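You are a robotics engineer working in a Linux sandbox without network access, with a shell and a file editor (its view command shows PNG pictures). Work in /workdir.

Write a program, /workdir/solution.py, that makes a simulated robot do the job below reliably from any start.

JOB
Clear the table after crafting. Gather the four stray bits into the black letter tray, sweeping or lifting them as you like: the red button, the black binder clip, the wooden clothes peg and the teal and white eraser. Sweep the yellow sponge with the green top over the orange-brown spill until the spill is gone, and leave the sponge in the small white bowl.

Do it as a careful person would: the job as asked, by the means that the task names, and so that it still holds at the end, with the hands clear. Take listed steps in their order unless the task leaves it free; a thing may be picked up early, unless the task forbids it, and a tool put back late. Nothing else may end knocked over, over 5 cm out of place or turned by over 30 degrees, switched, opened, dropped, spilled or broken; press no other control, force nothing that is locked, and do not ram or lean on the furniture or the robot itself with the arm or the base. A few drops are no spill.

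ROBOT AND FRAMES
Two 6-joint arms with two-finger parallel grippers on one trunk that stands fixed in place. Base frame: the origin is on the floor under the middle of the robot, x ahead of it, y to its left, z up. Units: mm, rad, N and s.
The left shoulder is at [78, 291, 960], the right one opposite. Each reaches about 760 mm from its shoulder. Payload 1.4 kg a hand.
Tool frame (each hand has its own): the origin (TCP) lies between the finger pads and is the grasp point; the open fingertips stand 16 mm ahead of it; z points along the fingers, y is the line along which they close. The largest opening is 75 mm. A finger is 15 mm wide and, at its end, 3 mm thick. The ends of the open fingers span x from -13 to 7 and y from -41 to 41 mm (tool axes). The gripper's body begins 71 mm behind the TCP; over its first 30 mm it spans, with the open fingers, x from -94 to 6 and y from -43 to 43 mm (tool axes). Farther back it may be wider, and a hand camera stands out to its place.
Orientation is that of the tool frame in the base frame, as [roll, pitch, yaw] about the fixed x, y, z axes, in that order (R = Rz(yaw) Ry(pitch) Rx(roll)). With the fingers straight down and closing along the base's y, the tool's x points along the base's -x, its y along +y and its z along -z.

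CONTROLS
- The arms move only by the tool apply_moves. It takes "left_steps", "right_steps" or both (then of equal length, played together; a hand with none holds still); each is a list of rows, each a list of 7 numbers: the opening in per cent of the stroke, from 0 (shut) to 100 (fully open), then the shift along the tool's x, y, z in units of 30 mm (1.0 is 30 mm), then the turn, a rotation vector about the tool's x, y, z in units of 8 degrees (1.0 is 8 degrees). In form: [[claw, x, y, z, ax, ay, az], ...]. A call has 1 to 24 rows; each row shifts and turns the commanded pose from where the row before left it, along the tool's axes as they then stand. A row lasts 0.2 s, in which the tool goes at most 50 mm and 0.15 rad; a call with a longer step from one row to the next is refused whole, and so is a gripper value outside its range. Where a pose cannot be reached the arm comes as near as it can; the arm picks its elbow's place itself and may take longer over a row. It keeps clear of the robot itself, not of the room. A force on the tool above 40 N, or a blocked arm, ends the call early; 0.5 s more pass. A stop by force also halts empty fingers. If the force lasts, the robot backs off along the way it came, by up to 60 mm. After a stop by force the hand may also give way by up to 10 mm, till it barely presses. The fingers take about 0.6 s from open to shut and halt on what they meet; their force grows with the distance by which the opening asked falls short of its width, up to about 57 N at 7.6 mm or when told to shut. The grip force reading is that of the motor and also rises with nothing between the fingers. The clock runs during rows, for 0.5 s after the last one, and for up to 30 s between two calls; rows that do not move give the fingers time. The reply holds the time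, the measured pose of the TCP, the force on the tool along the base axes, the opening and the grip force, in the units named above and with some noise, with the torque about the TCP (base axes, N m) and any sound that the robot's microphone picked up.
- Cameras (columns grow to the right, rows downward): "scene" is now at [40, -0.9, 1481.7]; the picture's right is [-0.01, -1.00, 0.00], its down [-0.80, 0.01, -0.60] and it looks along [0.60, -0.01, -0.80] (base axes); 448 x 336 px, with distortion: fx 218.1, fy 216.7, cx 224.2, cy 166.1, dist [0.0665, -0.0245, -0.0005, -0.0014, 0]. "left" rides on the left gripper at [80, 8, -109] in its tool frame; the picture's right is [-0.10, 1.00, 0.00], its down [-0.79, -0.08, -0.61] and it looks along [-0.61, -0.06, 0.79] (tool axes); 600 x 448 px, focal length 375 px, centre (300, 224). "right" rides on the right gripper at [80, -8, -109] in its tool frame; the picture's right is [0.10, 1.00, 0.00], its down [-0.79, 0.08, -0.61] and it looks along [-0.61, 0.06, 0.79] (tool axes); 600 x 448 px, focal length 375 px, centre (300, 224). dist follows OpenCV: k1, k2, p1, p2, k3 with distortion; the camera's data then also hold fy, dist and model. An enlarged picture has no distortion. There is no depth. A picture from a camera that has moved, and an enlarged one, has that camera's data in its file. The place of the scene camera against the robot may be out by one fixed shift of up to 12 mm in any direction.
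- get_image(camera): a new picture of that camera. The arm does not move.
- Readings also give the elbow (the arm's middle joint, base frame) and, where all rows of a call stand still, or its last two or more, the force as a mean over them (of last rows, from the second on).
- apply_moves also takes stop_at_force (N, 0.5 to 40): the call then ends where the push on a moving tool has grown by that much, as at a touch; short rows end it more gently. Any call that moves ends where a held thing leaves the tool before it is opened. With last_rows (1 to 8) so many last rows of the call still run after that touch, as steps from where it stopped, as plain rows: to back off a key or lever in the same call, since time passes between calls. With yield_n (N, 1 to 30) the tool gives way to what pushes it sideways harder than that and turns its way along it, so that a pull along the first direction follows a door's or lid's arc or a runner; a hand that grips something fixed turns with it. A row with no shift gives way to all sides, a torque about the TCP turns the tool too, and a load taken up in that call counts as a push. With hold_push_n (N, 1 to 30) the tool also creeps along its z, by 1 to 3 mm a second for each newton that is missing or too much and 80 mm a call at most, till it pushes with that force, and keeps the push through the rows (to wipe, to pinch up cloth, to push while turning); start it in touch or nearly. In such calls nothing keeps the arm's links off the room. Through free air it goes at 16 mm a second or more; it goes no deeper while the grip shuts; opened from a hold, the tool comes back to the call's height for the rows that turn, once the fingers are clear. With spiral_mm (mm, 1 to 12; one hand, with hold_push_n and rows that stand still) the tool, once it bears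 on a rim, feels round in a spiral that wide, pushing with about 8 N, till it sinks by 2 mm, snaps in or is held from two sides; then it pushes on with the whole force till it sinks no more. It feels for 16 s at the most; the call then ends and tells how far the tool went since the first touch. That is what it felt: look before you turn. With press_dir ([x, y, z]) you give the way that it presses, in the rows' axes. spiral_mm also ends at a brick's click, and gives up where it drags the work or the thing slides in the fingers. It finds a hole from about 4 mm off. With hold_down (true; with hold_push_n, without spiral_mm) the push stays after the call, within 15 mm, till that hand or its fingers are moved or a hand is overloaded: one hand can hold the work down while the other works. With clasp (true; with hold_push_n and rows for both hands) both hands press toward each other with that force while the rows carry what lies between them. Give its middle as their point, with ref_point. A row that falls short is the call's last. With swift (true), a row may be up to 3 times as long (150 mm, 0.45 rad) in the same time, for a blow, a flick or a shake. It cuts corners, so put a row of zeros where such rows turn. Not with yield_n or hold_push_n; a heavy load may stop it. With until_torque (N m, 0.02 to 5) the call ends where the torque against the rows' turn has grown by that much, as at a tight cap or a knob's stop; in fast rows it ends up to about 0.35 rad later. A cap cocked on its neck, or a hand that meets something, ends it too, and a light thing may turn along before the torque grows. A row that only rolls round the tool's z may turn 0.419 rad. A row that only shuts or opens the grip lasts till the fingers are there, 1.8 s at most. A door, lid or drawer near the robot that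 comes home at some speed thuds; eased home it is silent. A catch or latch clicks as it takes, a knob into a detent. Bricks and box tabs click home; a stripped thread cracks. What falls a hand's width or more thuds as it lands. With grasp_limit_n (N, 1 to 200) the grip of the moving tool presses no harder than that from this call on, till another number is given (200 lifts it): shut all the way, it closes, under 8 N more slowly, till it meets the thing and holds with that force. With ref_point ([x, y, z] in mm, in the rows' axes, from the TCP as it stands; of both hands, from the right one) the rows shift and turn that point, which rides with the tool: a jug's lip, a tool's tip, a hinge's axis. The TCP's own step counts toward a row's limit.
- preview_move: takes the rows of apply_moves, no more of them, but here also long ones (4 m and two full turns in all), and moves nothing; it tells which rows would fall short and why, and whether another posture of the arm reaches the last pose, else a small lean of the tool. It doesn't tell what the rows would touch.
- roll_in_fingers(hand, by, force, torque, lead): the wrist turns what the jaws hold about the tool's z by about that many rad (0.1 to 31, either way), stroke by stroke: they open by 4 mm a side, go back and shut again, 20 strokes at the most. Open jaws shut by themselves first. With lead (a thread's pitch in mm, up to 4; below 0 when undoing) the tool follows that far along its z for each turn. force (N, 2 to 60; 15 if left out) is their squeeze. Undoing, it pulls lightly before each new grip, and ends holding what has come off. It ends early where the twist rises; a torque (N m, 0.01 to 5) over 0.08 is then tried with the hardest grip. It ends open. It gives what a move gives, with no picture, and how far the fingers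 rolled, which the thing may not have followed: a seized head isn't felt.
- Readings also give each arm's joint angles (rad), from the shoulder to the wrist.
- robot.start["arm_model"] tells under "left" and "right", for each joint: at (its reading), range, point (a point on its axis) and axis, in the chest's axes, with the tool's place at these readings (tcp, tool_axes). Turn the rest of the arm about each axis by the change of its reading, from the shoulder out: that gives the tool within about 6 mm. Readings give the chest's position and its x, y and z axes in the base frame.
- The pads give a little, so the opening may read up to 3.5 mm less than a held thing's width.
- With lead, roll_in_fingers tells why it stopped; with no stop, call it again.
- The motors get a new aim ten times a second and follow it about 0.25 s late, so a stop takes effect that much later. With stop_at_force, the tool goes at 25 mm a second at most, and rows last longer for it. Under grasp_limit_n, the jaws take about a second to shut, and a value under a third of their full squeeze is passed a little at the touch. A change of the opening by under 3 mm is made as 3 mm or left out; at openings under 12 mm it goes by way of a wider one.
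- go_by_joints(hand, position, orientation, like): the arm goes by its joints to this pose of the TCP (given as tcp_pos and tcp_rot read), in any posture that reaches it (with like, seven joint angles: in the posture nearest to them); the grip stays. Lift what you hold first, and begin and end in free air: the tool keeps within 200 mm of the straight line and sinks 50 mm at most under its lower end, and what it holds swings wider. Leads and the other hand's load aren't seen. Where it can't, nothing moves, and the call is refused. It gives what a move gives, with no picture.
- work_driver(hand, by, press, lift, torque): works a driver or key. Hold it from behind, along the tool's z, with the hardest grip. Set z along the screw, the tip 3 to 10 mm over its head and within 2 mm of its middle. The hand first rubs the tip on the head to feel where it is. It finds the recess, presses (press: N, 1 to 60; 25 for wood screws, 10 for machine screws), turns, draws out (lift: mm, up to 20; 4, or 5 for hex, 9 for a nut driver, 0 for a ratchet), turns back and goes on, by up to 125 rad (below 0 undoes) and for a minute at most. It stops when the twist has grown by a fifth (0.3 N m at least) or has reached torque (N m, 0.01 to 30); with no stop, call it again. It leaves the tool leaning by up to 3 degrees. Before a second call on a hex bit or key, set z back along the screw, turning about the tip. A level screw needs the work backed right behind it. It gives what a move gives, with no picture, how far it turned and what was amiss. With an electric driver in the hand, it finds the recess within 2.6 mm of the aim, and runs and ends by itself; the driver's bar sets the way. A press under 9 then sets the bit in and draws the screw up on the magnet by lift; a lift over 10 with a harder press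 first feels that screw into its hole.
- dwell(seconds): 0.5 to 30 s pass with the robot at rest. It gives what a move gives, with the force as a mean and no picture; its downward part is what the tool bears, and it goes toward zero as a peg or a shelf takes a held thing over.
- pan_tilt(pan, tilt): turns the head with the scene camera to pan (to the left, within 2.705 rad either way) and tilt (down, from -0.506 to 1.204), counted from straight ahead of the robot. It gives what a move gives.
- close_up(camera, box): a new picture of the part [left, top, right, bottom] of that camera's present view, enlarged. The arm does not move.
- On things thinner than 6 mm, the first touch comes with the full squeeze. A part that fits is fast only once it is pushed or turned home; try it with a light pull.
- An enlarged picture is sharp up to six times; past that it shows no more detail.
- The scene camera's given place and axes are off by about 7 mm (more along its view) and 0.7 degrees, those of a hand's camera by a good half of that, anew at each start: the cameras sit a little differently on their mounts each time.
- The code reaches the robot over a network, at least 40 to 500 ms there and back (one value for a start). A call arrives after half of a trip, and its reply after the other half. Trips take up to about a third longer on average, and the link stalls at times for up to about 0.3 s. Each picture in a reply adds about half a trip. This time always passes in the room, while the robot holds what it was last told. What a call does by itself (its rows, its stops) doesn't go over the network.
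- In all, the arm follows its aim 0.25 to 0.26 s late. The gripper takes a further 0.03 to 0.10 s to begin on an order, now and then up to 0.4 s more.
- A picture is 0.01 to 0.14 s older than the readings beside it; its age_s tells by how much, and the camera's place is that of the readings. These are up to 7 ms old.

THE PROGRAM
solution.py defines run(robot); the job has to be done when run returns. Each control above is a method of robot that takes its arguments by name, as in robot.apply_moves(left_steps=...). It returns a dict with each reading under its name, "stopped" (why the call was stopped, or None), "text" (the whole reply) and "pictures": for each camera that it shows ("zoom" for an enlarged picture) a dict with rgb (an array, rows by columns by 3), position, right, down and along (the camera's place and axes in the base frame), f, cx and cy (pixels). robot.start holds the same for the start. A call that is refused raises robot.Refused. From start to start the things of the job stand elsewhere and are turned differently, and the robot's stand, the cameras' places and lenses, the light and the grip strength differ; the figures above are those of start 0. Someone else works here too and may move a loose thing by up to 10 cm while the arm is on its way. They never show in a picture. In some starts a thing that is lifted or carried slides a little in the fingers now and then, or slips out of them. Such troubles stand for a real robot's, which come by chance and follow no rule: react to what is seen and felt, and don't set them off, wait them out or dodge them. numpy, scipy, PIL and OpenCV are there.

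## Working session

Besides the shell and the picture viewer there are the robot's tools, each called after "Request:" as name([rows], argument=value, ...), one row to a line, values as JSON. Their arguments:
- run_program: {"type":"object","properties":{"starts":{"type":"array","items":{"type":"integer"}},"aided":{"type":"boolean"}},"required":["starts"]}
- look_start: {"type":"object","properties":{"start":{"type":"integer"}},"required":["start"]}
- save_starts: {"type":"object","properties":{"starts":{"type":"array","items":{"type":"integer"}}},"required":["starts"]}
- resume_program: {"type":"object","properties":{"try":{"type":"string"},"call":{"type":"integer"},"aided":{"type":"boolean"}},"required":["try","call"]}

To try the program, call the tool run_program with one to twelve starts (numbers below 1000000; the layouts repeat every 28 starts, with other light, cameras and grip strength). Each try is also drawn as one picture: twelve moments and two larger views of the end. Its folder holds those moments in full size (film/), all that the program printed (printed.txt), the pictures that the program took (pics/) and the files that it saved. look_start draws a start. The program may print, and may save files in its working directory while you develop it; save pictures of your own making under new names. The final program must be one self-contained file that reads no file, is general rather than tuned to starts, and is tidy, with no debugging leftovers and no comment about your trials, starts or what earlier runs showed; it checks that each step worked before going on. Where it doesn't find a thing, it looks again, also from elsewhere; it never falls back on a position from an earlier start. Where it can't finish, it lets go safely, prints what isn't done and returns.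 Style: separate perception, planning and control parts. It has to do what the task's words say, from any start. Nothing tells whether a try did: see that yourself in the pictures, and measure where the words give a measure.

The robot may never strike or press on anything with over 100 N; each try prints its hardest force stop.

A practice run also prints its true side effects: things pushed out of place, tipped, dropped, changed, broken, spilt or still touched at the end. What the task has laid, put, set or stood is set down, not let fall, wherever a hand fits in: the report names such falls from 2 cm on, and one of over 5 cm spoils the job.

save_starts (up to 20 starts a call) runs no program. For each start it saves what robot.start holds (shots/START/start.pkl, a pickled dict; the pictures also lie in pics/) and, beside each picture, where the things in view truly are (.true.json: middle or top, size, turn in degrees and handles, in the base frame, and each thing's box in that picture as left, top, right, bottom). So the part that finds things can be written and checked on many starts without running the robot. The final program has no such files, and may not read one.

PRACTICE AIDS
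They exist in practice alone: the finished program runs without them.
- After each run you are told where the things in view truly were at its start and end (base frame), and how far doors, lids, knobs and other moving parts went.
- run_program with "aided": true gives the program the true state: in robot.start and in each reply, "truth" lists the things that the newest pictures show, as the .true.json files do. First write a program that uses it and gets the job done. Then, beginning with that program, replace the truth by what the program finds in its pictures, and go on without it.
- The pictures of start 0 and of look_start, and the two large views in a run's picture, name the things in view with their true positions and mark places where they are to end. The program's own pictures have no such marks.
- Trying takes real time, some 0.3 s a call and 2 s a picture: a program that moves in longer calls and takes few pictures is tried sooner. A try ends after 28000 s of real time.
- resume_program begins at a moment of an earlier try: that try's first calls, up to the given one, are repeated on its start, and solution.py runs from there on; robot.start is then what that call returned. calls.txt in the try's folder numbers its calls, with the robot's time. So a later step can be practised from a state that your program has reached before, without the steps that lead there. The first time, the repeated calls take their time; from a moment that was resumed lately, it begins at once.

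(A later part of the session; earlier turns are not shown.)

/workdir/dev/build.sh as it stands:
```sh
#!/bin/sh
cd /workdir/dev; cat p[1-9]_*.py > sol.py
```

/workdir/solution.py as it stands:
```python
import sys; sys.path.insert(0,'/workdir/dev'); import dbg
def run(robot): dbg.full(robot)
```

```bash
cd /workdir/dev; sh build.sh; awk 'length>120' sol.py; python3 - <<'E'
import ast,re,collections
src=open('sol.py').read(); tree=ast.parse(src)
cnt=collections.Counter(re.findall(r'[A-Za-z_]\w*',src))
names=set()
for n in ast.walk(tree):
    if isinstance(n,(ast.FunctionDef,ast.ClassDef)): names.add(n.name)
    if isinstance(n,ast.Name) and isinstance(n.ctx,ast.Store): names.add(n.id)
    if isinstance(n,ast.Attribute) and isinstance(n.ctx,ast.Store): names.add(n.attr)
    if isinstance(n,ast.alias): names.add(n.asname or n.name)
    if isinstance(n,ast.arg): names.add(n.arg)
print([n for n in names if cnt[n]<2])
# unused args/locals per function
for f in ast.walk(tree):
    if isinstance(f,ast.FunctionDef):
        loads={n.id for n in ast.walk(f) if isinstance(n,ast.Name) and isinstance(n.ctx,ast.Load)}
        st={n.id for n in ast.walk(f) if isinstance(n,ast.Name) and isinstance(n.ctx,ast.Store)}|{a.arg for a in f.args.args}
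        u=[x for x in st-loads if x not in('_','self')]
        if u: print(f.name,u)
E
cat p1_base.py
```

```text
[]
"""Clear the craft table: four stray bits into the letter tray, wipe the spill, sponge into the bowl.

Geometry    rotations, arm kinematics, and the shapes of the things and of the hand
Perception  finds outlines by colour, fits the shapes to them, and calibrates arms and cameras
Planning    picks viewing poses, grasps, places in the tray and wiping strokes
Control     turns planned poses into guarded moves
Job         the steps of the task, each checked before the next begins

Units are mm, rad and N. Poses are (position, rotation matrix) in the calibrated base frame.
"""
from contextlib import suppress
from dataclasses import dataclass, replace
from functools import cached_property
from itertools import cycle, product

import cv2
import numpy as np
from scipy.optimize import least_squares
from scipy.spatial.transform import Rotation

# ======================================================================================
# Geometry
# ======================================================================================

TABLE_Z = 760.0                      # the calibration takes up any difference to the real height
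UP = np.array([0.0, 0.0, 1.0])
DOWN = np.diag([-1.0, 1.0, -1.0])    # tool axes with the fingers straight down
TIP = 16.0                           # the fingertips stand this far ahead of the TCP
STROKE = 75.0
WALL = 3.0                           # thickness of the walls and floors of tray and bowl
TRAY_MOUTH, TRAY_LIP = 154.0, 10.0   # one end of the tray is cut out this wide, down to this height
SIDES = ("left", "right")


def turn(vector):
    return Rotation.from_rotvec(vector).as_matrix()


def turn_vector(matrix):
    return Rotation.from_matrix(matrix).as_rotvec()


def turn_z(angle):
    c, s = np.cos(angle), np.sin(angle)
    zero, one = np.zeros_like(c), np.ones_like(c)
    return np.moveaxis(np.array([[c, -s, zero], [s, c, zero], [zero, zero, one]]), (0, 1), (-2, -1))


def heading(angle):
    return np.stack([np.cos(angle), np.sin(angle), np.zeros_like(angle)], axis=-1)


def wrap(angle):
    return (angle + np.pi) % (2 * np.pi) - np.pi


def square_up(matrix):
    return Rotation.from_matrix(matrix).as_matrix()


def placed(points, pose):
    """Tool-frame points in the base frame, for one pose or many."""
    return points @ pose[1].swapaxes(-1, -2) + pose[0][..., None, :]


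def combinations(*choices):
    return [grid.ravel() for grid in np.meshgrid(*choices, indexing="ij")]


def oblong(half_x, half_y, radius, middle=0.0):
    """Plan of a rectangle with rounded corners; a circle if the radius is as large as the halves."""
    angles = (np.arange(24) + 0.5) * np.pi / 12
    rim = np.c_[np.cos(angles), np.sin(angles)]
    return np.sign(rim) * [half_x - radius, half_y - radius] + radius * rim + [middle, 0.0]


def mirrored(half_plan):
    half_plan = np.array(half_plan, float)
    return np.r_[half_plan, half_plan[::-1] * [1, -1]]


def prism(plan, bottom, top):
    return np.r_[np.c_[plan, np.full(len(plan), bottom)], np.c_[plan, np.full(len(plan), top)]]


@dataclass(frozen=True, eq=False)
class Shape:
    """A thing at rest, with x along its length and z up from the surface below it."""
    colour: str               # the colour class that its outline is made of
    coloured: np.ndarray      # corners of the part that has this colour
    size: tuple               # length, width and height of the whole thing
    marks: np.ndarray = None  # points on its other parts, which tell its ends apart
    hold: float = 0.0         # x of the best place for the fingers
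    sleeve: bool = False      # the colour covers the top and the long sides, but not the ends

    @property
    def radius(self):
        """Of the corners in plan: things as wide as long are round."""
        return self.size[1] / 2 if self.size[0] == self.size[1] else 3.0

    @property
    def body(self):
        return prism(oblong(self.size[0] / 2, self.size[1] / 2, self.radius), 0.0, self.size[2])

    def toppled(self, taper=0.0, hold=0.0):
        """The same thing fallen on its side; a wedge that widens by the angle `taper` lies on its flank."""
        length, width, height = self.size
        rotation = turn([0.0, taper, 0.0]) @ turn([np.pi / 2, 0.0, 0.0])
        shift = np.array([0.0, height / 2, 0.5 - (self.coloured @ rotation.T)[:, 2].min()])
        marks = None if self.marks is None else self.marks @ rotation.T + shift
        return Shape(self.colour, self.coloured @ rotation.T + shift, (length, height, width), marks, hold, self.sleeve)

    def corners_seen_from(self, eye):
        """Corners of the coloured outline for one or many eye points in the shape's own axes."""
        corners = np.broadcast_to(self.coloured, eye.shape[:-1] + self.coloured.shape).copy()
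        if self.sleeve:
            facing = eye[..., None, 1] * np.sign(self.coloured[:, 1]) > self.size[1] / 2 + 0.08 * eye[..., 2:]
            corners[..., 2] = np.where(facing, corners[..., 2], self.coloured[:, 2].max())
        return corners


CLIP_WIRES = np.array([(x, side * (8.0 - 0.37 * x), 12.5 + level * (6.4 + 0.05 * x))
                       for x in np.arange(0.0, -15.0, -2.0) for side in (-1, 1) for level in (-1, 1)])
ERASER_WHITE_END = np.array([(x, y, z) for x in (14.0, 20.0, 26.0) for y in (-5.0, 5.0) for z in (9.0, 12.0)])
CLIP = Shape("black", prism(mirrored([(20.0, 0.8), (3.5, 6.8)]), 0, 25), (40, 26, 25), CLIP_WIRES,
             hold=-12.0)        # by the ends of its handles, since its wedge shoots out of the fingers
PEG = Shape("wood", prism(mirrored([(36, 2.7), (30, 5.6), (-36, 9.0)]), 0, 10), (72, 17, 10), hold=4.0)
ERASER = Shape("teal", prism(oblong(19.2, 11.2, 0.5, -10.3), 0.5, 12.2), (62, 22, 12), ERASER_WHITE_END, sleeve=True)
SPONGE = Shape("sponge", prism(oblong(45, 30, 7), 1.5, 31), (90, 60, 32))
SHAPES = {      # the ways in which each thing can lie, the usual one first
    "button": (Shape("red", prism(oblong(10.8, 10.8, 10.8), 0.6, 3.4), (22, 22, 4)),),
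    "clip": (CLIP, CLIP.toppled(0.35, hold=9.0)),
    "peg": (PEG, PEG.toppled(0.05)),
    "eraser": (ERASER, ERASER.toppled()),
    "sponge": (SPONGE, SPONGE.toppled()),
    "bowl": (Shape("white", prism(oblong(54.3, 54.3, 54.3), 44, 45.5), (110, 110, 46)),),
    "tray": (Shape("dark", prism(oblong(150, 110, 5), 0, 65), (300, 220, 65)),),
}
BITS = ("button", "clip", "peg", "eraser")


@dataclass
class Thing:
    """Where a thing is: x, y and yaw of its shape, which stands on the height `floor`."""
    name: str
    shape: Shape
    place: np.ndarray
    floor: float = TABLE_Z
    sure: bool = False        # a hand's camera has seen its whole outline

    @property
    def foot(self):
        return np.r_[self.place[:2], self.floor]

    @property
    def middle(self):
        return self.foot + UP * self.shape.size[2] / 2

    @property
    def yaw(self):
        return self.place[2]

    def to_base(self, points):
        return points @ turn_z(self.yaw).T + self.foot

    def to_own(self, points):
        return (points - self.foot) @ turn_z(self.yaw)

    def corners_seen_from(self, eye):
        return self.to_base(self.shape.corners_seen_from(self.to_own(eye)))

    def beside(self, points):
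        """How far points lie outside the thing's plan (below zero: inside)."""
        beyond = np.abs(self.to_own(points)[..., :2]) - np.array(self.shape.size[:2]) / 2 + self.shape.radius
        return np.linalg.norm(np.maximum(beyond, 0), axis=-1) + np.minimum(beyond.max(axis=-1), 0) - self.shape.radius

    def way_from(self, point):
        """The direction that leads the thing away from a point, square to the side that faces it."""
        own = self.to_own(point) * (1, 1, 0)
        if self.shape.size[0] != self.shape.size[1]:
            own[np.argmin(np.abs(own[:2]) - np.array(self.shape.size[:2]) / 2)] = 0.0
        return -turn_z(self.yaw) @ own / np.linalg.norm(own)

    def distance(self, points, from_inside=False):
        """Signed distance of points to the thing as a solid, or to its walls from the inside."""
        flat = -self.beside(points) - WALL if from_inside else self.beside(points)
        above = points[..., 2] - self.floor - self.shape.size[2]
        return np.hypot(np.maximum(flat, 0), np.maximum(above, 0)) + np.minimum(np.maximum(flat, above), 0)


def finger_corners(gap, side):
    """Corners of one finger in the tool frame: a wedge that grows from the tip toward the body."""
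    sections = ((0.0, -4.0, 3.0), (66.0, -94.0, 22.0), (87.0, -94.0, 22.0))
    return np.array([(x, side * (gap / 2 + y), TIP - back) for back, heel, thickness in sections
                     for x in (heel, 7.0) for y in (0.0, thickness)])


def tip_corners(gap):
    corners = np.r_[finger_corners(gap, -1), finger_corners(gap, 1)]
    return corners[corners[:, 2] == TIP]


HAND_BODY = prism(oblong(50.0, 62.0, 1.0, -44.0), -140.0, -63.0)
HAND_CAMERA = prism(oblong(45.0, 28.0, 1.0, 55.0), -150.0, -92.0)
TRUNK = np.array([160.0, 470.0, 1030.0])      # the robot's body lies within this x, this y to either side and this z


class Kinematics:
    """One arm. The calibration adds offsets to the joint readings and a shift to the whole arm."""
    USED = [0, 1, 3, 4, 5, 6]
    LIMIT_MARGIN = 0.06
    STRAIGHTEST_ELBOW = 0.6

    def __init__(self, start, side):
        model = start["arm_model"][side]
        chest, axes = np.array(start["chest position"]), np.array(start["chest axes"])
        self.home = np.array(model["at"])[self.USED]
        self.points = np.array(model["point"])[self.USED] @ axes + chest
        self.axes = np.array(model["axis"])[self.USED] @ axes
        self.axes /= np.linalg.norm(self.axes, axis=1, keepdims=True)
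        self.tcp = np.array(model["tcp"]) @ axes + chest
        self.tool = square_up((np.array(model["tool_axes"]) @ axes).T)
        self.range = np.array(model["range"])[self.USED]
        self.low, self.high = self.range[:, 0] + self.LIMIT_MARGIN, self.range[:, 1] - self.LIMIT_MARGIN
        self.low[2] = self.STRAIGHTEST_ELBOW
        self.offsets, self.shift = np.zeros(6), np.zeros(3)

    def _steps(self, joints):
        return turn((self.axes * (joints - self.home)[..., None]).reshape(-1, 3)).reshape(joints.shape + (3, 3))

    def read_pose(self, joints):
        """The pose that the robot reports for these joint readings (one set or many)."""
        steps = self._steps(np.asarray(joints))
        position, rotation = self.tcp, self.tool
        for k in range(5, -1, -1):
            step = steps[..., k, :, :]
            position = (step @ (position - self.points[k])[..., None])[..., 0] + self.points[k]
            rotation = step @ rotation
        return position, rotation

    def true_pose(self, joints):
        position, rotation = self.read_pose(joints + self.offsets)
        return position + self.shift, rotation

    def skeleton(self, joints):
        """Where the six joints truly are."""
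        steps, points = self._steps(joints + self.offsets), self.points.copy()
        for k in range(4, -1, -1):
            points[k + 1:] = (points[k + 1:] - self.points[k]) @ steps[k].T + self.points[k]
        return points + self.shift

    def joints_of_reading(self, pose, near):
        return self._solve(self.read_pose, pose, np.asarray(near, float), -np.inf, np.inf)[0]

    def reach(self, pose, within=0.3):
        """Joint readings that bring the tool truly to a pose (one or many), and whether they get there."""
        azimuth = self.azimuth(pose[0])
        yaw = np.arctan2(-pose[1][..., 0, 1], pose[1][..., 1, 1])
        sense = np.sign(self.axes[0, 2])
        guess = np.stack(np.broadcast_arrays(sense * azimuth, 0.6, 1.4, 1.0, np.pi / 2,
                                             sense * wrap(azimuth - yaw)), axis=-1)
        joints, misses = self._solve(self.true_pose, pose, guess, self.low, self.high)
        corners = placed(np.r_[HAND_BODY[::6], HAND_CAMERA[::6]], self.read_pose(joints))
        return joints, (misses < within) & (np.abs(corners) > TRUNK - within).any(axis=-1).all(axis=-1)

    def azimuth(self, point):
        return np.arctan2(point[..., 1] - self.points[0, 1], point[..., 0] - self.points[0, 0])

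    @staticmethod
    def _solve(forward, pose, joints, low, high):
        lever, nudge = 200.0, 1e-4
        wanted, wanted_axes = pose[0][..., None, :], pose[1][..., None, :, :]
        step = 0.0
        for _ in range(16):
            joints = np.clip(joints + step, low, high)
            positions, axes = forward(joints[..., None, :] + np.r_[np.zeros((1, 6)), nudge * np.eye(6)])
            twists = np.cross(axes, wanted_axes, axis=-2).sum(axis=-1) / 2
            errors = np.concatenate([wanted - positions, lever * twists], axis=-1)
            misses = np.linalg.norm(errors[..., 0, :], axis=-1)
            if misses.max() < 0.02:
                break
            slopes = (errors[..., :1, :] - errors[..., 1:, :]) / nudge
            step = np.linalg.solve(slopes @ slopes.swapaxes(-1, -2) + 10 * np.eye(6),
                                   slopes @ errors[..., 0, :, None])[..., 0]
            step /= np.maximum(1.0, np.abs(step).max(axis=-1, keepdims=True) / 0.5)
        return joints, misses
```

```bash
cd /workdir/dev; sed -n 1,330p p2_see.py
```

```text
# ======================================================================================
# Perception
# ======================================================================================

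WORK_AREA = ((230.0, 800.0), (-640.0, 600.0))     # the part of the room that is searched
OUTLINE_WAYS = heading(np.arange(24) * np.pi / 12)[:, :2]
FINGERTIP_APEX = (4.8, 1.7)     # its x, and its y beyond the finger's inner face, as the hand camera sees it


def bounds(points, margin):
    return tuple((points[:, k].min() - margin, points[:, k].max() + margin) for k in (0, 1))


def around(thing, margin):
    return bounds(thing.to_base(thing.shape.body), margin)


def camera_pose(picture):
    return np.array(picture["position"]), square_up(np.c_[picture["right"], picture["down"], picture["along"]])


@dataclass(eq=False)
class View:
    """An undistorted picture, with the readings that tell where it was taken from."""
    source: str                    # "scene", "left" or "right"
    rgb: np.ndarray
    missing: np.ndarray            # where it has no picture
    focal: float
    centre: np.ndarray
    read_pose: tuple               # of the camera, as reported
    joints: dict                   # readings of both arms
    gaps: dict

    def rays(self, pixels):
        """Camera-frame rays (z = 1) through these pixel indices."""
        flat = (np.asarray(pixels, float) + 0.5 - self.centre) / self.focal
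        return np.concatenate([flat, np.ones(flat.shape[:-1] + (1,))], axis=-1)

    def pixels(self, in_camera):
        return self.focal * in_camera[..., :2] / np.maximum(in_camera[..., 2:], 10.0) + self.centre - 0.5

    def hull_mask(self, in_camera, grow=0):
        mask = np.zeros(self.rgb.shape[:2], np.uint8)
        if (in_camera[:, 2] > 10).any():
            hull = cv2.convexHull(np.round(self.pixels(in_camera)).astype(np.int32))
            cv2.fillConvexPoly(mask, hull, 1)
            if grow:
                cv2.polylines(mask, [hull], True, 1, 2 * grow)
        return mask > 0


def stitched(pictures):
    """Joins enlargements taken from one camera pose: the picture, its gaps, its focal length and centre."""
    focal = max(picture["f"] for picture in pictures)
    corners = np.array([(np.array(corner) - (p["cx"], p["cy"])) * focal / p["f"]
                        for p in pictures for corner in ((0, 0), p["rgb"].shape[1::-1])])
    centre = -corners.min(axis=0)
    size = tuple(int(side) for side in np.ptp(corners, axis=0))
    total, weight = np.zeros(size[::-1] + (3,), np.float32), np.full(size[::-1], 1e-6, np.float32)
    for p in pictures:
        scale = focal / p["f"]
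        warp = np.c_[scale * np.eye(2), centre - 0.5 + scale * (0.5 - np.array([p["cx"], p["cy"]]))]
        share = np.pad(np.ones(np.array(p["rgb"].shape[:2]) - 2, np.uint8), 1)
        share = cv2.warpAffine(cv2.distanceTransform(share, cv2.DIST_L2, 3) + 1e-3, warp, size)
        total += share[..., None] * cv2.warpAffine(p["rgb"], warp, size, borderMode=cv2.BORDER_REPLICATE)
        weight += share
    return total / weight[..., None], weight < 1e-4, focal, centre


def grown(mask, pixels):
    kernel = cv2.getStructuringElement(cv2.MORPH_ELLIPSE, (2 * pixels + 1,) * 2)
    return cv2.dilate(mask.astype(np.uint8), kernel) > 0


def relative_to_table(rgb, bare):
    """Divides a picture by a smooth fit of the table's own colour, which cancels light and cast."""
    rgb = cv2.GaussianBlur(rgb.astype(np.float32), (0, 0), 0.7) + 1.0
    rows, columns = np.mgrid[0:rgb.shape[0], 0:rgb.shape[1]].astype(np.float32)
    u, v = columns / rgb.shape[1] - 0.5, rows / rgb.shape[0] - 0.5
    terms = np.stack([np.ones_like(u), u, v, u * u, u * v, v * v], axis=-1)
    if bare.sum() < 2000:
        bare = np.ones_like(bare)
    samples, sample_terms = np.log(rgb[bare][::23]), terms[bare][::23]
    light = samples.mean(axis=1)
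    typical = np.median(samples[light > np.percentile(light, 80) - 0.5], axis=0)
    weights = np.zeros((6, 3))
    for _ in range(3):
        off = samples - typical - sample_terms @ weights
        plain = (np.ptp(off, axis=1) < 0.12) & (np.abs(off.mean(axis=1)) < 0.25)
        used = sample_terms[plain]
        weights = np.linalg.solve(used.T @ used + (1 + 0.002 * len(used)) * np.eye(6),
                                  used.T @ (samples[plain] - typical))
    return rgb / np.exp(typical + np.clip(terms @ weights, -0.4, 0.4)).astype(np.float32)


def colour_classes(relative, bit_pixels):
    """Masks by colour. Black is judged against the surroundings of patches up to `bit_pixels` wide.

    Since black borders on shadow, it comes in three depths.
    """
    light = relative.mean(axis=2)
    nearby = cv2.morphologyEx(light, cv2.MORPH_CLOSE, np.ones((bit_pixels, bit_pixels)))
    shade = np.where(np.ptp(relative, axis=2) < 0.13, light / np.minimum(nearby, 0.9), 1.0)
    r, g, b = np.moveaxis(relative / (light[..., None] + 0.05), 2, 0)
    lit = light > 0.22
    return {
        "red": lit & (r - g > 0.4) & (g - b < 0.3 * (r - g)),
        "wood": lit & (r - b > 0.3) & (r - g > 0.05) & (g - b > 0.45 * (r - g)),
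        "teal": lit & ((g + b) / 2 - r > np.where(light > 0.8, 0.15, 0.27)) & (b > g - 0.25),
        "sponge": (light > 0.12) & (g - b > 0.2) & (r - g < 0.42 * (g - b)),
        "white": (light > 1.17) & (np.abs(r - b) < 0.4) & (np.abs(r - g) < 0.2),
        "black": shade < 0.56, "deeper black": shade < 0.44, "deepest black": shade < 0.33,
        "dark": (light < 0.45) & (r - b < 0.9),
        "brown": lit & (r - b > 0.4) & (r - g > 0.36 * (r - b)) & (r - g < 0.75 * (r - b)),
    }


@dataclass(eq=False)
class Sighting:
    """The outline of a thing in one view, as its farthest extent in each of OUTLINE_WAYS."""
    view: View
    thing: Thing
    extents: np.ndarray
    trusted: np.ndarray       # False where something hides that end of the outline
    depth: float
    doubt: float              # about 1 for the worst fit that passes as this thing

    def shift_from(self, other):
        """About how far the outline has moved since another sighting from the same camera pose."""
        shifts = np.abs(self.extents - other.extents)[self.trusted & other.trusted]
        return np.percentile(shifts, 70) * self.depth if len(shifts) else np.inf


def outline_extents(in_camera):
    return (in_camera[..., :2] / in_camera[..., 2:] @ OUTLINE_WAYS.T).max(axis=-2)


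class Study:
    """Finds things in one view, given the camera's pose and what is known to be in the way."""

    def __init__(self, view, camera, table_edge, robot_mask, tray, slack):
        self.view, self.slack = view, slack
        self.position, self.axes = camera
        height, width = view.rgb.shape[:2]
        pixels = np.stack(np.meshgrid(np.arange(width), np.arange(height)), axis=-1)
        self.ground = self.on_plane(pixels, TABLE_Z)
        x, y = self.ground[..., 0], self.ground[..., 1]
        self.table = (x > table_edge) & (x < WORK_AREA[0][1]) & (y > WORK_AREA[1][0]) & (y < WORK_AREA[1][1])
        self.blind = np.pad(np.zeros((height - 2, width - 2), bool), 1, constant_values=True)
        self.blind |= robot_mask | view.missing
        self.tray = self.tray_floor = np.zeros_like(self.blind)
        if tray is not None:
            brim = self.on_plane(pixels, TABLE_Z + tray.shape.size[2])
            self.tray_floor = np.maximum(tray.beside(self.ground), tray.beside(brim)) < -12.0
            corners = self.to_camera(tray.to_base(tray.shape.coloured))
            self.tray = view.hull_mask(corners, grow=int(1 + view.focal * slack / 4))
        self.relative = relative_to_table(view.rgb, self.table & ~self.blind & ~self.tray)
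        self.light = self.relative.mean(axis=2)
        self.bit_pixels = int(50 * view.focal / (self.position[2] - TABLE_Z)) | 1
        self.classes = colour_classes(self.relative, self.bit_pixels)

    def to_camera(self, points):
        return (points - self.position) @ self.axes

    def on_plane(self, pixels, z):
        rays = self.view.rays(pixels) @ self.axes.T
        return self.position + rays * ((z - self.position[2]) / np.minimum(rays[..., 2:], -0.05))

    def sample(self, image, points):
        columns, rows = np.moveaxis(np.round(self.view.pixels(self.to_camera(points))).astype(int), -1, 0)
        return image[np.clip(rows, 0, image.shape[0] - 1), np.clip(columns, 0, image.shape[1] - 1)]

    def patches(self, mask, bridge, least=25):
        """Pixel lists of the connected patches of a mask, with gaps up to `bridge` mm closed."""
        distance = np.linalg.norm(self.ground[mask] - self.position, axis=1) if mask.any() else [300.0]
        reach = max(1, round(bridge / 2 * self.view.focal / np.median(distance)))
        count, labels = cv2.connectedComponents(grown(mask, reach).astype(np.uint8))
        owner = labels[rows, columns]
        return [np.c_[columns, rows][owner == k] for k in np.nonzero(np.bincount(owner, minlength=count) >= least)[0]]

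    def find(self, name, known, floor=TABLE_Z):
        """Sightings of a thing in all patches of its colour, however doubtful; `known` is where it was, or None."""
        colour = SHAPES[name][0].colour
        beyond = {"clip": self.tray | ~self.table, "peg": self.tray | ~self.table, "button": self.tray,
                  "eraser": self.tray, "tray": ~self.table, "bowl": grown(self.classes["sponge"], 2)}
        hidden = self.blind | beyond.get(name, False)
        masks = [mask & ~hidden for label, mask in self.classes.items() if label.endswith(colour)]
        if name == "tray":
            masks = [cv2.morphologyEx(mask.astype(np.uint8), cv2.MORPH_OPEN, np.ones((2, 2))) > 0 for mask in masks]
        hidden = grown(hidden, 2)
        fits = [self.fit(Thing(name, shape, np.zeros(3), floor), patch, hidden, known)
                for mask in masks for patch in self.patches(mask, 3.0) for shape in SHAPES[name]]
        return [fit for fit in fits if fit and (name not in BITS or self.stands_free(fit.thing))]

    def fit(self, thing, patch, hidden, known):
        """Fits a thing's shape to a patch: for every yaw the best position, then the best yaw."""
        shape = thing.shape
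        reach = self.view.rays(patch)[:, :2] @ OUTLINE_WAYS.T
        extents = reach.max(axis=0) + 0.3 / self.view.focal
        at_end = reach > extents - 1.0 / self.view.focal
        trusted = ~(at_end & hidden[patch[:, 1], patch[:, 0], None]).any(axis=0)
        spot = self.on_plane(patch.mean(axis=0), thing.floor + shape.coloured[:, 2].mean())
        depth = self.to_camera(spot)[2]
        span = (extents[:12] + extents[12:]).max() * depth / np.linalg.norm(np.ptp(shape.coloured, axis=0))
        if trusted.sum() < 11 or not 0.4 < span < 1.5 or not self.table[tuple(patch.mean(axis=0).astype(int)[::-1])]:
            return None

        yaws = np.radians(np.arange(0.0, 360.0, 1.5))
        turned = turn_z(yaws).transpose(0, 2, 1)
        corners = shape.corners_seen_from(turned @ (self.position - spot)) @ turned
        feet = np.c_[spot[:2] - corners.mean(axis=1)[:, :2], np.full(len(yaws), thing.floor)]
        near = self.to_camera(spot + np.array([[0, 0, 0], [1, 0, 0], [0, 1, 0]]))
        shifts = OUTLINE_WAYS @ (near[1:, :2] / near[1:, 2:] - near[0, :2] / near[0, 2]).T * depth
        radii = (extents + np.roll(extents, 12)) / 2 * depth
        slopes = np.c_[shifts, radii, np.ones(24)]      # by x, y, scale and a blurred rim
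        priors = np.diag(2 / np.array([50.0, 50.0, self.slack, 0.6 * depth / self.view.focal]) ** 2)
        weights = np.tile(trusted.astype(float), (len(yaws), 1))
        for _ in range(4):
            misses = (extents - outline_extents(self.to_camera(corners + feet[:, None]))) * depth
            normal = np.einsum("yk,ki,kj->yij", weights, slopes, slopes) + priors
            steps = np.linalg.solve(normal, ((weights * misses) @ slopes)[..., None])[..., 0]
            feet[:, :2] += steps[:, :2]
            misses -= steps @ slopes.T
            weights = trusted / (1 + (misses / (0.7 + 0.01 * shape.size[0])) ** 2)
        misfits = np.abs(misses[:, trusted]).mean(axis=1) + 0.15 * np.abs(steps[:, 3])
        doubts = misfits / (0.9 + 0.02 * shape.size[0]) + 0.15 * (shape is not SHAPES[thing.name][0])
        if shape.marks is not None:
            doubts += self.lack_of_marks(shape, shape.marks @ turned + feet[:, None])
        if shape.colour == "black":         # a shadow is never as dark
            doubts += 4.0 * max(np.percentile(self.light[patch[:, 1], patch[:, 0]], 20) - 0.18, 0.0)
        if known is not None and known.sure and known.beside(spot) < 5.0:
            doubts += 0.25 * ((np.cos(yaws - known.yaw) < 0.0) | (shape is not known.shape))
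        best = np.argmin(doubts)
        sure = self.view.source != "scene" and trusted.sum() >= 22
        thing = replace(thing, place=np.r_[feet[best, :2], yaws[best]], sure=sure)
        return Sighting(self.view, thing, extents, trusted, depth, doubts[best])

    def hides(self, thing):
        return self.sample(self.blind | self.tray, thing.to_base(thing.shape.coloured)).mean() > 0.3

    def stands_free(self, thing):
        """Whether bare table shows around a thing, as it does not around a part of something larger."""
        length, width, height = thing.shape.size
        ring = thing.to_base(prism(oblong(length / 2 + 12, width / 2 + 12, width / 2 + 12), 0.0, height))
        colours = self.sample(self.relative, ring)[~self.sample(self.blind | self.tray | ~self.table, ring)]
        light = colours.mean(axis=1)
        return np.sum((np.ptp(colours, axis=1) < 0.13) & (light > 0.55) & (light < 1.25)) > 0.5 * len(light)

    @cached_property
    def contrast(self):
        """Brightness against the surroundings, which is the same in light and in shadow."""
        levels = np.clip(self.light * 200, 0, 255).astype(np.uint8)
        return self.light * 200 / (cv2.medianBlur(levels, min(self.bit_pixels, 151)) + 2.0)

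    @cached_property
    def thin_lines(self):
        smooth = cv2.medianBlur(np.clip(self.light * 128, 0, 255).astype(np.uint8), 11) / 128
        lines = np.minimum(np.abs(self.light - smooth), 0.15) * ~(self.blind | self.classes["black"])
        return cv2.GaussianBlur(cv2.dilate(lines, np.ones((3, 3))), (0, 0), 1.0)

    def lack_of_marks(self, shape, marks):
        """For each trial pose, how little shows of the eraser's white end or of the clip's wires."""
        if shape.sleeve:
            return 0.4 * (1.3 - np.minimum(self.sample(self.contrast, marks), 1.5).mean(axis=1))
        return 5.0 * (0.08 - self.sample(self.thin_lines, marks).mean(axis=1))

    def follow(self, thing):
        """The tray or the bowl near its last place, told by its edges alone, as when much of it is hidden; or None."""
        return self.find_walls(thing) if thing.name == "tray" else self.find_rim(thing)

    def find_rim(self, bowl):
        pitch, reach = 1.5, 75
        steps = pitch * np.arange(-reach - 42, reach + 43)
        grid = bowl.foot + np.stack(np.broadcast_arrays(steps[:, None], steps, bowl.shape.size[2] - 1.0), axis=-1)
        hidden = self.sample(self.blind | grown(self.classes["sponge"], 1), grid)
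        light = np.where(hidden, np.nan, self.sample(np.minimum(self.light, 1.5), grid))

        def around_all(radius, way):
            row, column = np.round(42 + radius * way[:2] / pitch).astype(int)
            return light[row:row + 2 * reach + 1, column:column + 2 * reach + 1]

        votes = 0.0
        for way in heading(np.arange(48) * np.pi / 24):
            rim = np.fmax(around_all(52.5, way), around_all(54.0, way))
            votes += np.nan_to_num(np.clip((rim - around_all(58.0, way)) / 0.2, -1.0, 1.0) * (rim > 0.9)) / 48
        best = np.array(np.unravel_index(np.argmax(votes), votes.shape))
        return replace(bowl, place=bowl.place + np.r_[pitch * (best - reach), 0.0]) if votes.max() > 0.3 else None

    def find_walls(self, tray):
        length, width, height = tray.shape.size
        normals = np.repeat(heading(np.arange(4) * np.pi / 2), 12, axis=0)
        along = np.tile(np.linspace(-0.45, 0.45, 12), 4)[:, None]
        walls = (normals / 2 + np.cross(UP, normals) * along) * (length, width, 0.0)
        brims = np.where((normals[:, 0] < -0.5) & (np.abs(walls[:, 1]) < TRAY_MOUTH / 2), TRAY_LIP, height)
        darkness = cv2.GaussianBlur(np.clip((0.62 - self.light) / 0.25, 0.0, 1.0), (0, 0), 1.0)
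        darkness[self.blind] = np.nan
        for pitch, count, flips in ((7.0, 16, (0.0, np.pi)), (2.5, 4, 0.0), (1.0, 4, 0.0)):
            steps = pitch * np.arange(-count, count + 1)
            moves = np.stack(combinations(steps, steps, np.add.outer(flips, steps[::2] / 250.0).ravel()), axis=1)
            places = tray.place + moves
            turned = turn_z(places[:, 2]).transpose(0, 2, 1)
            points = walls @ turned + (places * (1, 1, 0) + UP * TABLE_Z)[:, None]
            outward = normals @ turned * (1.5 + 0.7 * pitch)
            facing = np.sum((self.position - points) * outward, axis=-1) > 0.0     # these walls show their foot
            points[..., 2] += brims * ~facing
            contrast = self.sample(darkness, points - outward) - self.sample(darkness, points + outward)
            votes = np.mean(np.nan_to_num(contrast) * np.where(facing, 0.5, 1.0), axis=1)
            tray = replace(tray, place=places[np.argmax(votes - 0.0004 * np.linalg.norm(moves * (1, 1, 15), axis=1))])
        return tray if votes.max() > 0.15 else None

    def in_tray(self, name):
        """Whether a patch of a bit's colour, and of about its size, lies on the tray's floor."""
        shape = SHAPES[name][0]
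        mask, bridge = (self.glints(), 16.0) if shape is CLIP else (self.classes[shape.colour], 3.0)
        for patch in self.patches(mask & self.tray_floor & ~self.blind, bridge):
            (_, sides, _) = cv2.minAreaRect(self.on_plane(patch, TABLE_Z)[:, :2].astype(np.float32))
            if 0.4 < max(sides) / shape.size[0] < 1.5 and min(sides) > 0.5 * shape.size[1]:
                return True
        return False

    def glints(self):
        """Colourless spots that stand out from the tray's floor, as the clip's wires do."""
        glints = (self.contrast > 1.4) & self.tray_floor
        _, labels = cv2.connectedComponents(grown(glints, 2).astype(np.uint8))
        coloured = self.classes["red"] | self.classes["wood"] | self.classes["teal"]
        return glints & ~np.isin(labels, labels[coloured | ~self.tray_floor | self.blind])
```

```bash
cd /workdir/dev; sed -n 331,600p p2_see.py
```

```text
    def sponge_in(self, bowl):
        """Whether most of the sponge is seen over the bowl's mouth, where it can only rest in the bowl."""
        patches = self.patches(self.classes["sponge"] & ~self.blind, 3.0, least=200)
        height = bowl.floor + bowl.shape.size[2] + 12.0
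        return any(np.mean(bowl.beside(self.on_plane(patch, height)) < 3.0) > 0.7 for patch in patches)

    def remains(self, spill):
        """The points in and around a spill's place that are still tinted, or None if it is not in view."""
        low, high = spill.min(axis=0) - 30.0, spill.max(axis=0) + 30.0
        grid = np.stack(np.broadcast_arrays(np.arange(low[0], high[0], 2.0)[:, None],
                                            np.arange(low[1], high[1], 2.0), TABLE_Z), axis=-1)
        covered = grown(self.blind | self.tray | ~self.table, 3)
        if self.sample(covered, spill).mean() > 0.03:
            return None
        colours = self.sample(self.relative, grid)
        seen = (~self.sample(covered, grid) & (colours.mean(axis=2) > 0.45)).astype(np.float32)
        tints = (colours[..., 0] - colours[..., 2]) / colours.mean(axis=2)
        tints = cv2.GaussianBlur(tints * seen, (0, 0), 1.5) / (cv2.GaussianBlur(seen, (0, 0), 1.5) + 1e-6)
        return grid[(seen > 0) & (tints > np.percentile(tints[seen > 0], 40) + 0.04)]

    def find_spill(self, things):
        """The points of the largest brown puddle on the open table, or None. Unlike wood, it is evenly dim."""
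        mask = self.classes["brown"] & self.table & ~self.blind & ~self.tray
        for thing in things:
            mask &= ~self.view.hull_mask(self.to_camera(thing.to_base(thing.shape.body)), grow=3)
        puddles, border = [], grown(self.blind | ~self.table, 2)
        for patch in self.patches(mask, 3.0):
            points, pixels = self.on_plane(patch, TABLE_Z), (patch[:, 1], patch[:, 0])
            (_, sides, _) = cv2.minAreaRect(points[:, :2].astype(np.float32))
            whole = len(patch) > 0.7 * cv2.contourArea(cv2.convexHull(np.int32(patch))) and not border[pixels].any()
            even = np.median(self.light[pixels]) < 1.0 and self.light[pixels].std() < 0.09
            if whole and even and 25.0 < min(sides) and max(sides) < 140.0:
                puddles.append(points)
        return max(puddles, key=len, default=None)

    def front_edge(self):
        """x of the table's front edge: where the wooden floor gives way to the table."""
        across = np.arange(-450.0, 451.0, 15.0)
        ahead = np.arange(*WORK_AREA[0], 1.0)
        grid = np.stack(np.broadcast_arrays(ahead[:, None], across, TABLE_Z), axis=-1)
        bare = (np.abs(self.sample(self.relative, grid) - 1).max(axis=2) < 0.2).mean(axis=1)
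        return ahead[np.argmax(bare > 0.6 * bare.max())]

    def bare_spots(self):
        """Points of the table with nothing on it for the span of an open hand around them."""
        plain = (np.abs(self.relative - 1).max(axis=2) < 0.2) & self.table & ~self.blind
        ahead, across = (np.arange(*limits, 2.0) for limits in WORK_AREA)
        grid = np.stack(np.broadcast_arrays(ahead[:, None], across, TABLE_Z), axis=-1)
        return grid[::8, ::8][~grown(~self.sample(plain, grid), 28)[::8, ::8]]

    def fingertip(self, expected):
        """The pixel of a fingertip's apex near the expected one, if it stands out from the table."""
        half = round(0.075 * self.view.focal)
        left, top = np.round(expected).astype(int) - half
        window = self.light[max(top, 0):top + 2 * half, max(left, 0):left + 2 * half]
        if window.shape != (2 * half,) * 2:
            return None
        window = cv2.resize(window, None, fx=4, fy=4)
        background = window[:3 * half]
        dark = window < (np.median(background) + np.percentile(window, 10)) / 2
        count, labels = cv2.connectedComponents(dark.astype(np.uint8))
        if count < 2 or not dark[-1].any() or np.percentile(background, 30) < 0.6:
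            return None
        rows, columns = np.nonzero(labels == np.bincount(labels[-1][dark[-1]]).argmax())
        below = rows - rows.min()
        if rows.min() < 8 or np.ptp(columns[below < 1.2 * half]) > 3.0 * half:
            return None
        return np.array([columns[below < 0.25 * half].mean() + 0.5, rows.min()]) / 4 + (left - 0.5, top - 0.5)


@dataclass(eq=False)
class Landmark:
    """A thing that stayed in one place while it was seen from several sides."""
    thing: Thing
    sightings: list


class Calibration:
    """Least-squares estimate of the errors of both arms and all cameras, from all that was seen."""
    ARM_SPREAD = np.r_[np.radians([2.5] * 6), [15.0] * 3, [3.0] * 3, np.radians([0.5] * 3)]
    SPREAD = {"scene": np.r_[[9.0] * 3, np.radians([0.8] * 3)], "left": ARM_SPREAD, "right": ARM_SPREAD}

    def __init__(self, start):
        self.arms = {side: Kinematics(start, side) for side in SIDES}
        self.mounts = {}
        for side, arm in self.arms.items():
            position, axes = camera_pose(start["pictures"][side])
            self.mounts[side] = (arm.tool.T @ (position - arm.tcp), arm.tool.T @ axes)
        self.errors = {source: np.zeros(len(spread)) for source, spread in self.SPREAD.items()}
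        self.settled = False
        self.landmarks = {side: [] for side in SIDES}
        self.fingertips = {side: [] for side in SIDES}
        self.touches = {side: [] for side in SIDES}      # joint readings with the open fingers on the table

    def start_over(self, side, landmarks):
        """Forgets what was learnt about one arm."""
        self.landmarks[side], self.fingertips[side], self.touches[side] = landmarks, [], []
        self.errors[side] = np.zeros(len(self.ARM_SPREAD))
        self.arms[side].offsets, self.arms[side].shift = np.zeros(6), np.zeros(3)

    def joints_at_picture(self, side, picture, near):
        position, axes = camera_pose(picture)
        tool = axes @ self.mounts[side][1].T
        return self.arms[side].joints_of_reading((position - tool @ self.mounts[side][0], tool), near)

    def mount(self, side):
        """Pose of a hand's camera in its tool frame."""
        position, axes = self.mounts[side]
        return position + self.errors[side][9:12], axes @ turn(self.errors[side][12:])

    def from_tool(self, side, points):
        position, axes = self.mount(side)
        return (points - position) @ axes

    def cameras(self, source, views):
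        if source == "scene":
            positions, axes = (np.array(part) for part in zip(*(view.read_pose for view in views)))
            return positions + self.errors[source][:3], axes @ turn(self.errors[source][3:])
        positions, tools = self.arms[source].true_pose(np.array([view.joints[source] for view in views]))
        position, axes = self.mount(source)
        return positions + tools @ position, tools @ axes

    def camera(self, view):
        positions, axes = self.cameras(view.source, [view])
        return positions[0], axes[0]

    def solve(self):
        marks = self.landmarks["left"] + self.landmarks["right"]
        groups = {source: [(mark.thing, sighting) for mark in marks for sighting in mark.sightings
                           if sighting.view.source == source] for source in self.SPREAD}
        spread = np.concatenate(list(self.SPREAD.values()) + [(10.0, 10.0, 0.2)] * len(marks))
        first = np.concatenate(list(self.errors.values()) + [mark.thing.place for mark in marks])

        def misses(scaled):
            *errors, places = np.split(first + scaled * spread, np.cumsum([len(s) for s in self.SPREAD.values()]))
            self.errors = dict(zip(self.SPREAD, errors))
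            for side, arm in self.arms.items():
                arm.offsets, arm.shift = self.errors[side][:6], self.errors[side][6:9]
            for mark, place in zip(marks, places.reshape(-1, 3)):
                mark.thing.place = place
            parts = [self.errors[source] / self.SPREAD[source] for source in self.SPREAD] + [0.01 * scaled]
            parts += [self.outline_misses(source, group) for source, group in groups.items() if group]
            parts += [self.fingertip_misses(side) for side in SIDES if self.fingertips[side]]
            return np.concatenate(parts + [self.touch_misses(side) for side in SIDES if self.touches[side]])

        misses(least_squares(misses, np.zeros(len(first)), max_nfev=25, ftol=1e-4).x)

    def outline_misses(self, source, group):
        """Outlines against the shapes; single bad extents, and bad sightings as a whole, count less."""
        rows = []
        for (thing, sighting), position, axes in zip(group, *self.cameras(source, [s.view for _, s in group])):
            in_camera = (thing.corners_seen_from(position) - position) @ axes
            spread = 0.6 + 1.2 * sighting.depth / sighting.view.focal + 0.008 * thing.shape.size[0]
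            off = (outline_extents(in_camera) - sighting.extents) * in_camera[0, 2] / spread
            rows.append((off - 0.5 * off[sighting.trusted].mean()) * sighting.trusted)
        rows = np.array(rows)
        rows /= (1 + (rows / 1.5) ** 2) ** 0.25
        size = (rows ** 2).mean(axis=1, keepdims=True) + 1e-9
        return (rows * np.sqrt(np.log1p(size) / size)).ravel()

    def fingertip_misses(self, side):
        """Fingertips must project to where they were seen."""
        points, rays = (np.array(part) for part in zip(*self.fingertips[side]))
        in_camera = self.from_tool(side, points)
        return np.arcsinh((in_camera - rays * in_camera[:, 2:])[:, :2].ravel() / 0.5)

    def touch_misses(self, side):
        """Fingertips must be at the table's height where they were felt to touch it."""
        tips = placed(tip_corners(STROKE), self.arms[side].true_pose(np.array(self.touches[side])))
        return (tips[..., 2].min(axis=1) - TABLE_Z) / 0.6

    def note_touch(self, side, joints):
        self.touches[side].append(joints)
        self.solve()


class Observer:
    """Keeps the newest known place of each thing on the table."""

    def __init__(self, start):
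        self.calibration = Calibration(start)
        self.things = {}
        self.table_edge = WORK_AREA[0][0]
        self.bare_spots = np.zeros((0, 3))

    def study(self, view):
        sure = self.calibration.settled or view.source == "scene"
        camera = self.calibration.camera(view)
        return Study(view, camera, self.table_edge, self.robot_mask(view, camera, 0.01 if sure else 0.035),
                     self.things.get("tray"), 0.02 if sure else 0.1)

    def robot_mask(self, view, camera, margin):
        """The part of a view that the robot's own hands and arms cover."""
        cube = prism(mirrored([(45.0, 45.0), (-45.0, 45.0)]), -45.0, 45.0)
        solids = []
        for side in SIDES if view.source == "scene" else (view.source,):
            arm = self.calibration.arms[side]
            position, tool = arm.true_pose(view.joints[side])
            parts = [finger_corners(view.gaps[side], -1), finger_corners(view.gaps[side], 1), HAND_BODY]
            if view.source == "scene":
                parts.append(HAND_CAMERA)
                joints = arm.skeleton(view.joints[side])
                solids += [np.r_[a + cube, b + cube] for a, b in zip(joints, joints[1:])]
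            solids += [part @ tool.T + position for part in parts]
        grow = round(view.focal * margin)
        return np.any([view.hull_mask((solid - camera[0]) @ camera[1], grow) for solid in solids], axis=0)

    def note_table(self, view):
        """Records the table's front edge and bare spots, and the tray, which all further study builds on."""
        self.table_edge = WORK_AREA[0][0]
        self.table_edge = self.study(view).front_edge()
        study = self.study(view)
        self.bare_spots = study.bare_spots()
        self.note(study, ["tray"])
        self.follow(study, "tray")

    def note_bearings(self, study, landmarks):
        """Refines the calibration by a hand camera's view of its own fingertips and of landmarks."""
        side, gap = study.view.source, study.view.gaps[study.view.source]
        for finger in (-1, 1):
            point = np.array([FINGERTIP_APEX[0], finger * (gap / 2 + FINGERTIP_APEX[1]), TIP])
            pixel = study.fingertip(study.view.pixels(self.calibration.from_tool(side, point)))
            if pixel is not None:
                self.calibration.fingertips[side].append((point, study.view.rays(pixel)))
        for name, landmark in landmarks.items():
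            sighting = self.sight(study, name)
            if sighting and sighting.trusted.sum() >= 18:
                landmark.sightings.append(sighting)
        self.calibration.solve()

    def sight(self, study, name):
        """The likeliest sighting of a thing: a good fit, wholly in view, near its last place."""
        known = self.things.get(name)

        def moved(sighting):
            return 100.0 if known is None else np.linalg.norm(sighting.thing.foot - known.foot)

        sightings = study.find(name, known)
        if name in BITS:
            larger = [self.things[other] for other in ("sponge", "bowl") if other in self.things]
            sightings = [s for s in sightings if all(other.beside(s.thing.foot) > 15.0 for other in larger)]
        if name == "sponge" and "bowl" in self.things:
            bowl = self.things["bowl"]
            on_bowl = study.find(name, known, floor=bowl.floor + bowl.shape.size[2] - WALL)
            sightings = ([s for s in sightings if bowl.beside(s.thing.foot) > 0.0]
                         + [replace(s, doubt=s.doubt / 2)       # since it may lie aslant there
                            for s in on_bowl if bowl.beside(s.thing.foot) < 0.0])
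        sightings = [s for s in sightings if s.doubt < (1.5 if moved(s) < 25.0 else 1.0 - 0.05 * np.sum(~s.trusted))]
        return min(sightings, key=lambda s: s.doubt + 0.03 * np.sum(~s.trusted) + moved(s) / 300, default=None)

    def note(self, study, names, least_trusted=11):
        """Records the places of those of these things that the view shows, and returns their sightings."""
        sightings = {name: self.sight(study, name) for name in names}
        sightings = {name: s for name, s in sightings.items() if s and s.trusted.sum() >= least_trusted}
        self.things.update({name: sighting.thing for name, sighting in sightings.items()})
        return sightings

    def refine(self, study, names):
        """Corrects the places of those of these things that show wholly and about where they were."""
        for name in names:
            sighting = self.sight(study, name)
            if sighting and sighting.thing.sure and self.things[name].beside(sighting.thing.foot) < 10.0:
                self.things[name] = sighting.thing

    def follow(self, study, name):
        """Follows the tray or the bowl by its edges; false if it is not near its last place."""
        thing = study.follow(self.things[name]) if name in self.things else None
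        if thing is not None:
            self.things[name] = thing
        return thing is not None
```

```bash
cd /workdir; cp solution.py dev/driver_solution.py; cp dev/sol.py solution.py; python3 -c "import solution; print('ok')"; rm -rf __pycache__
```

```text
ok
```

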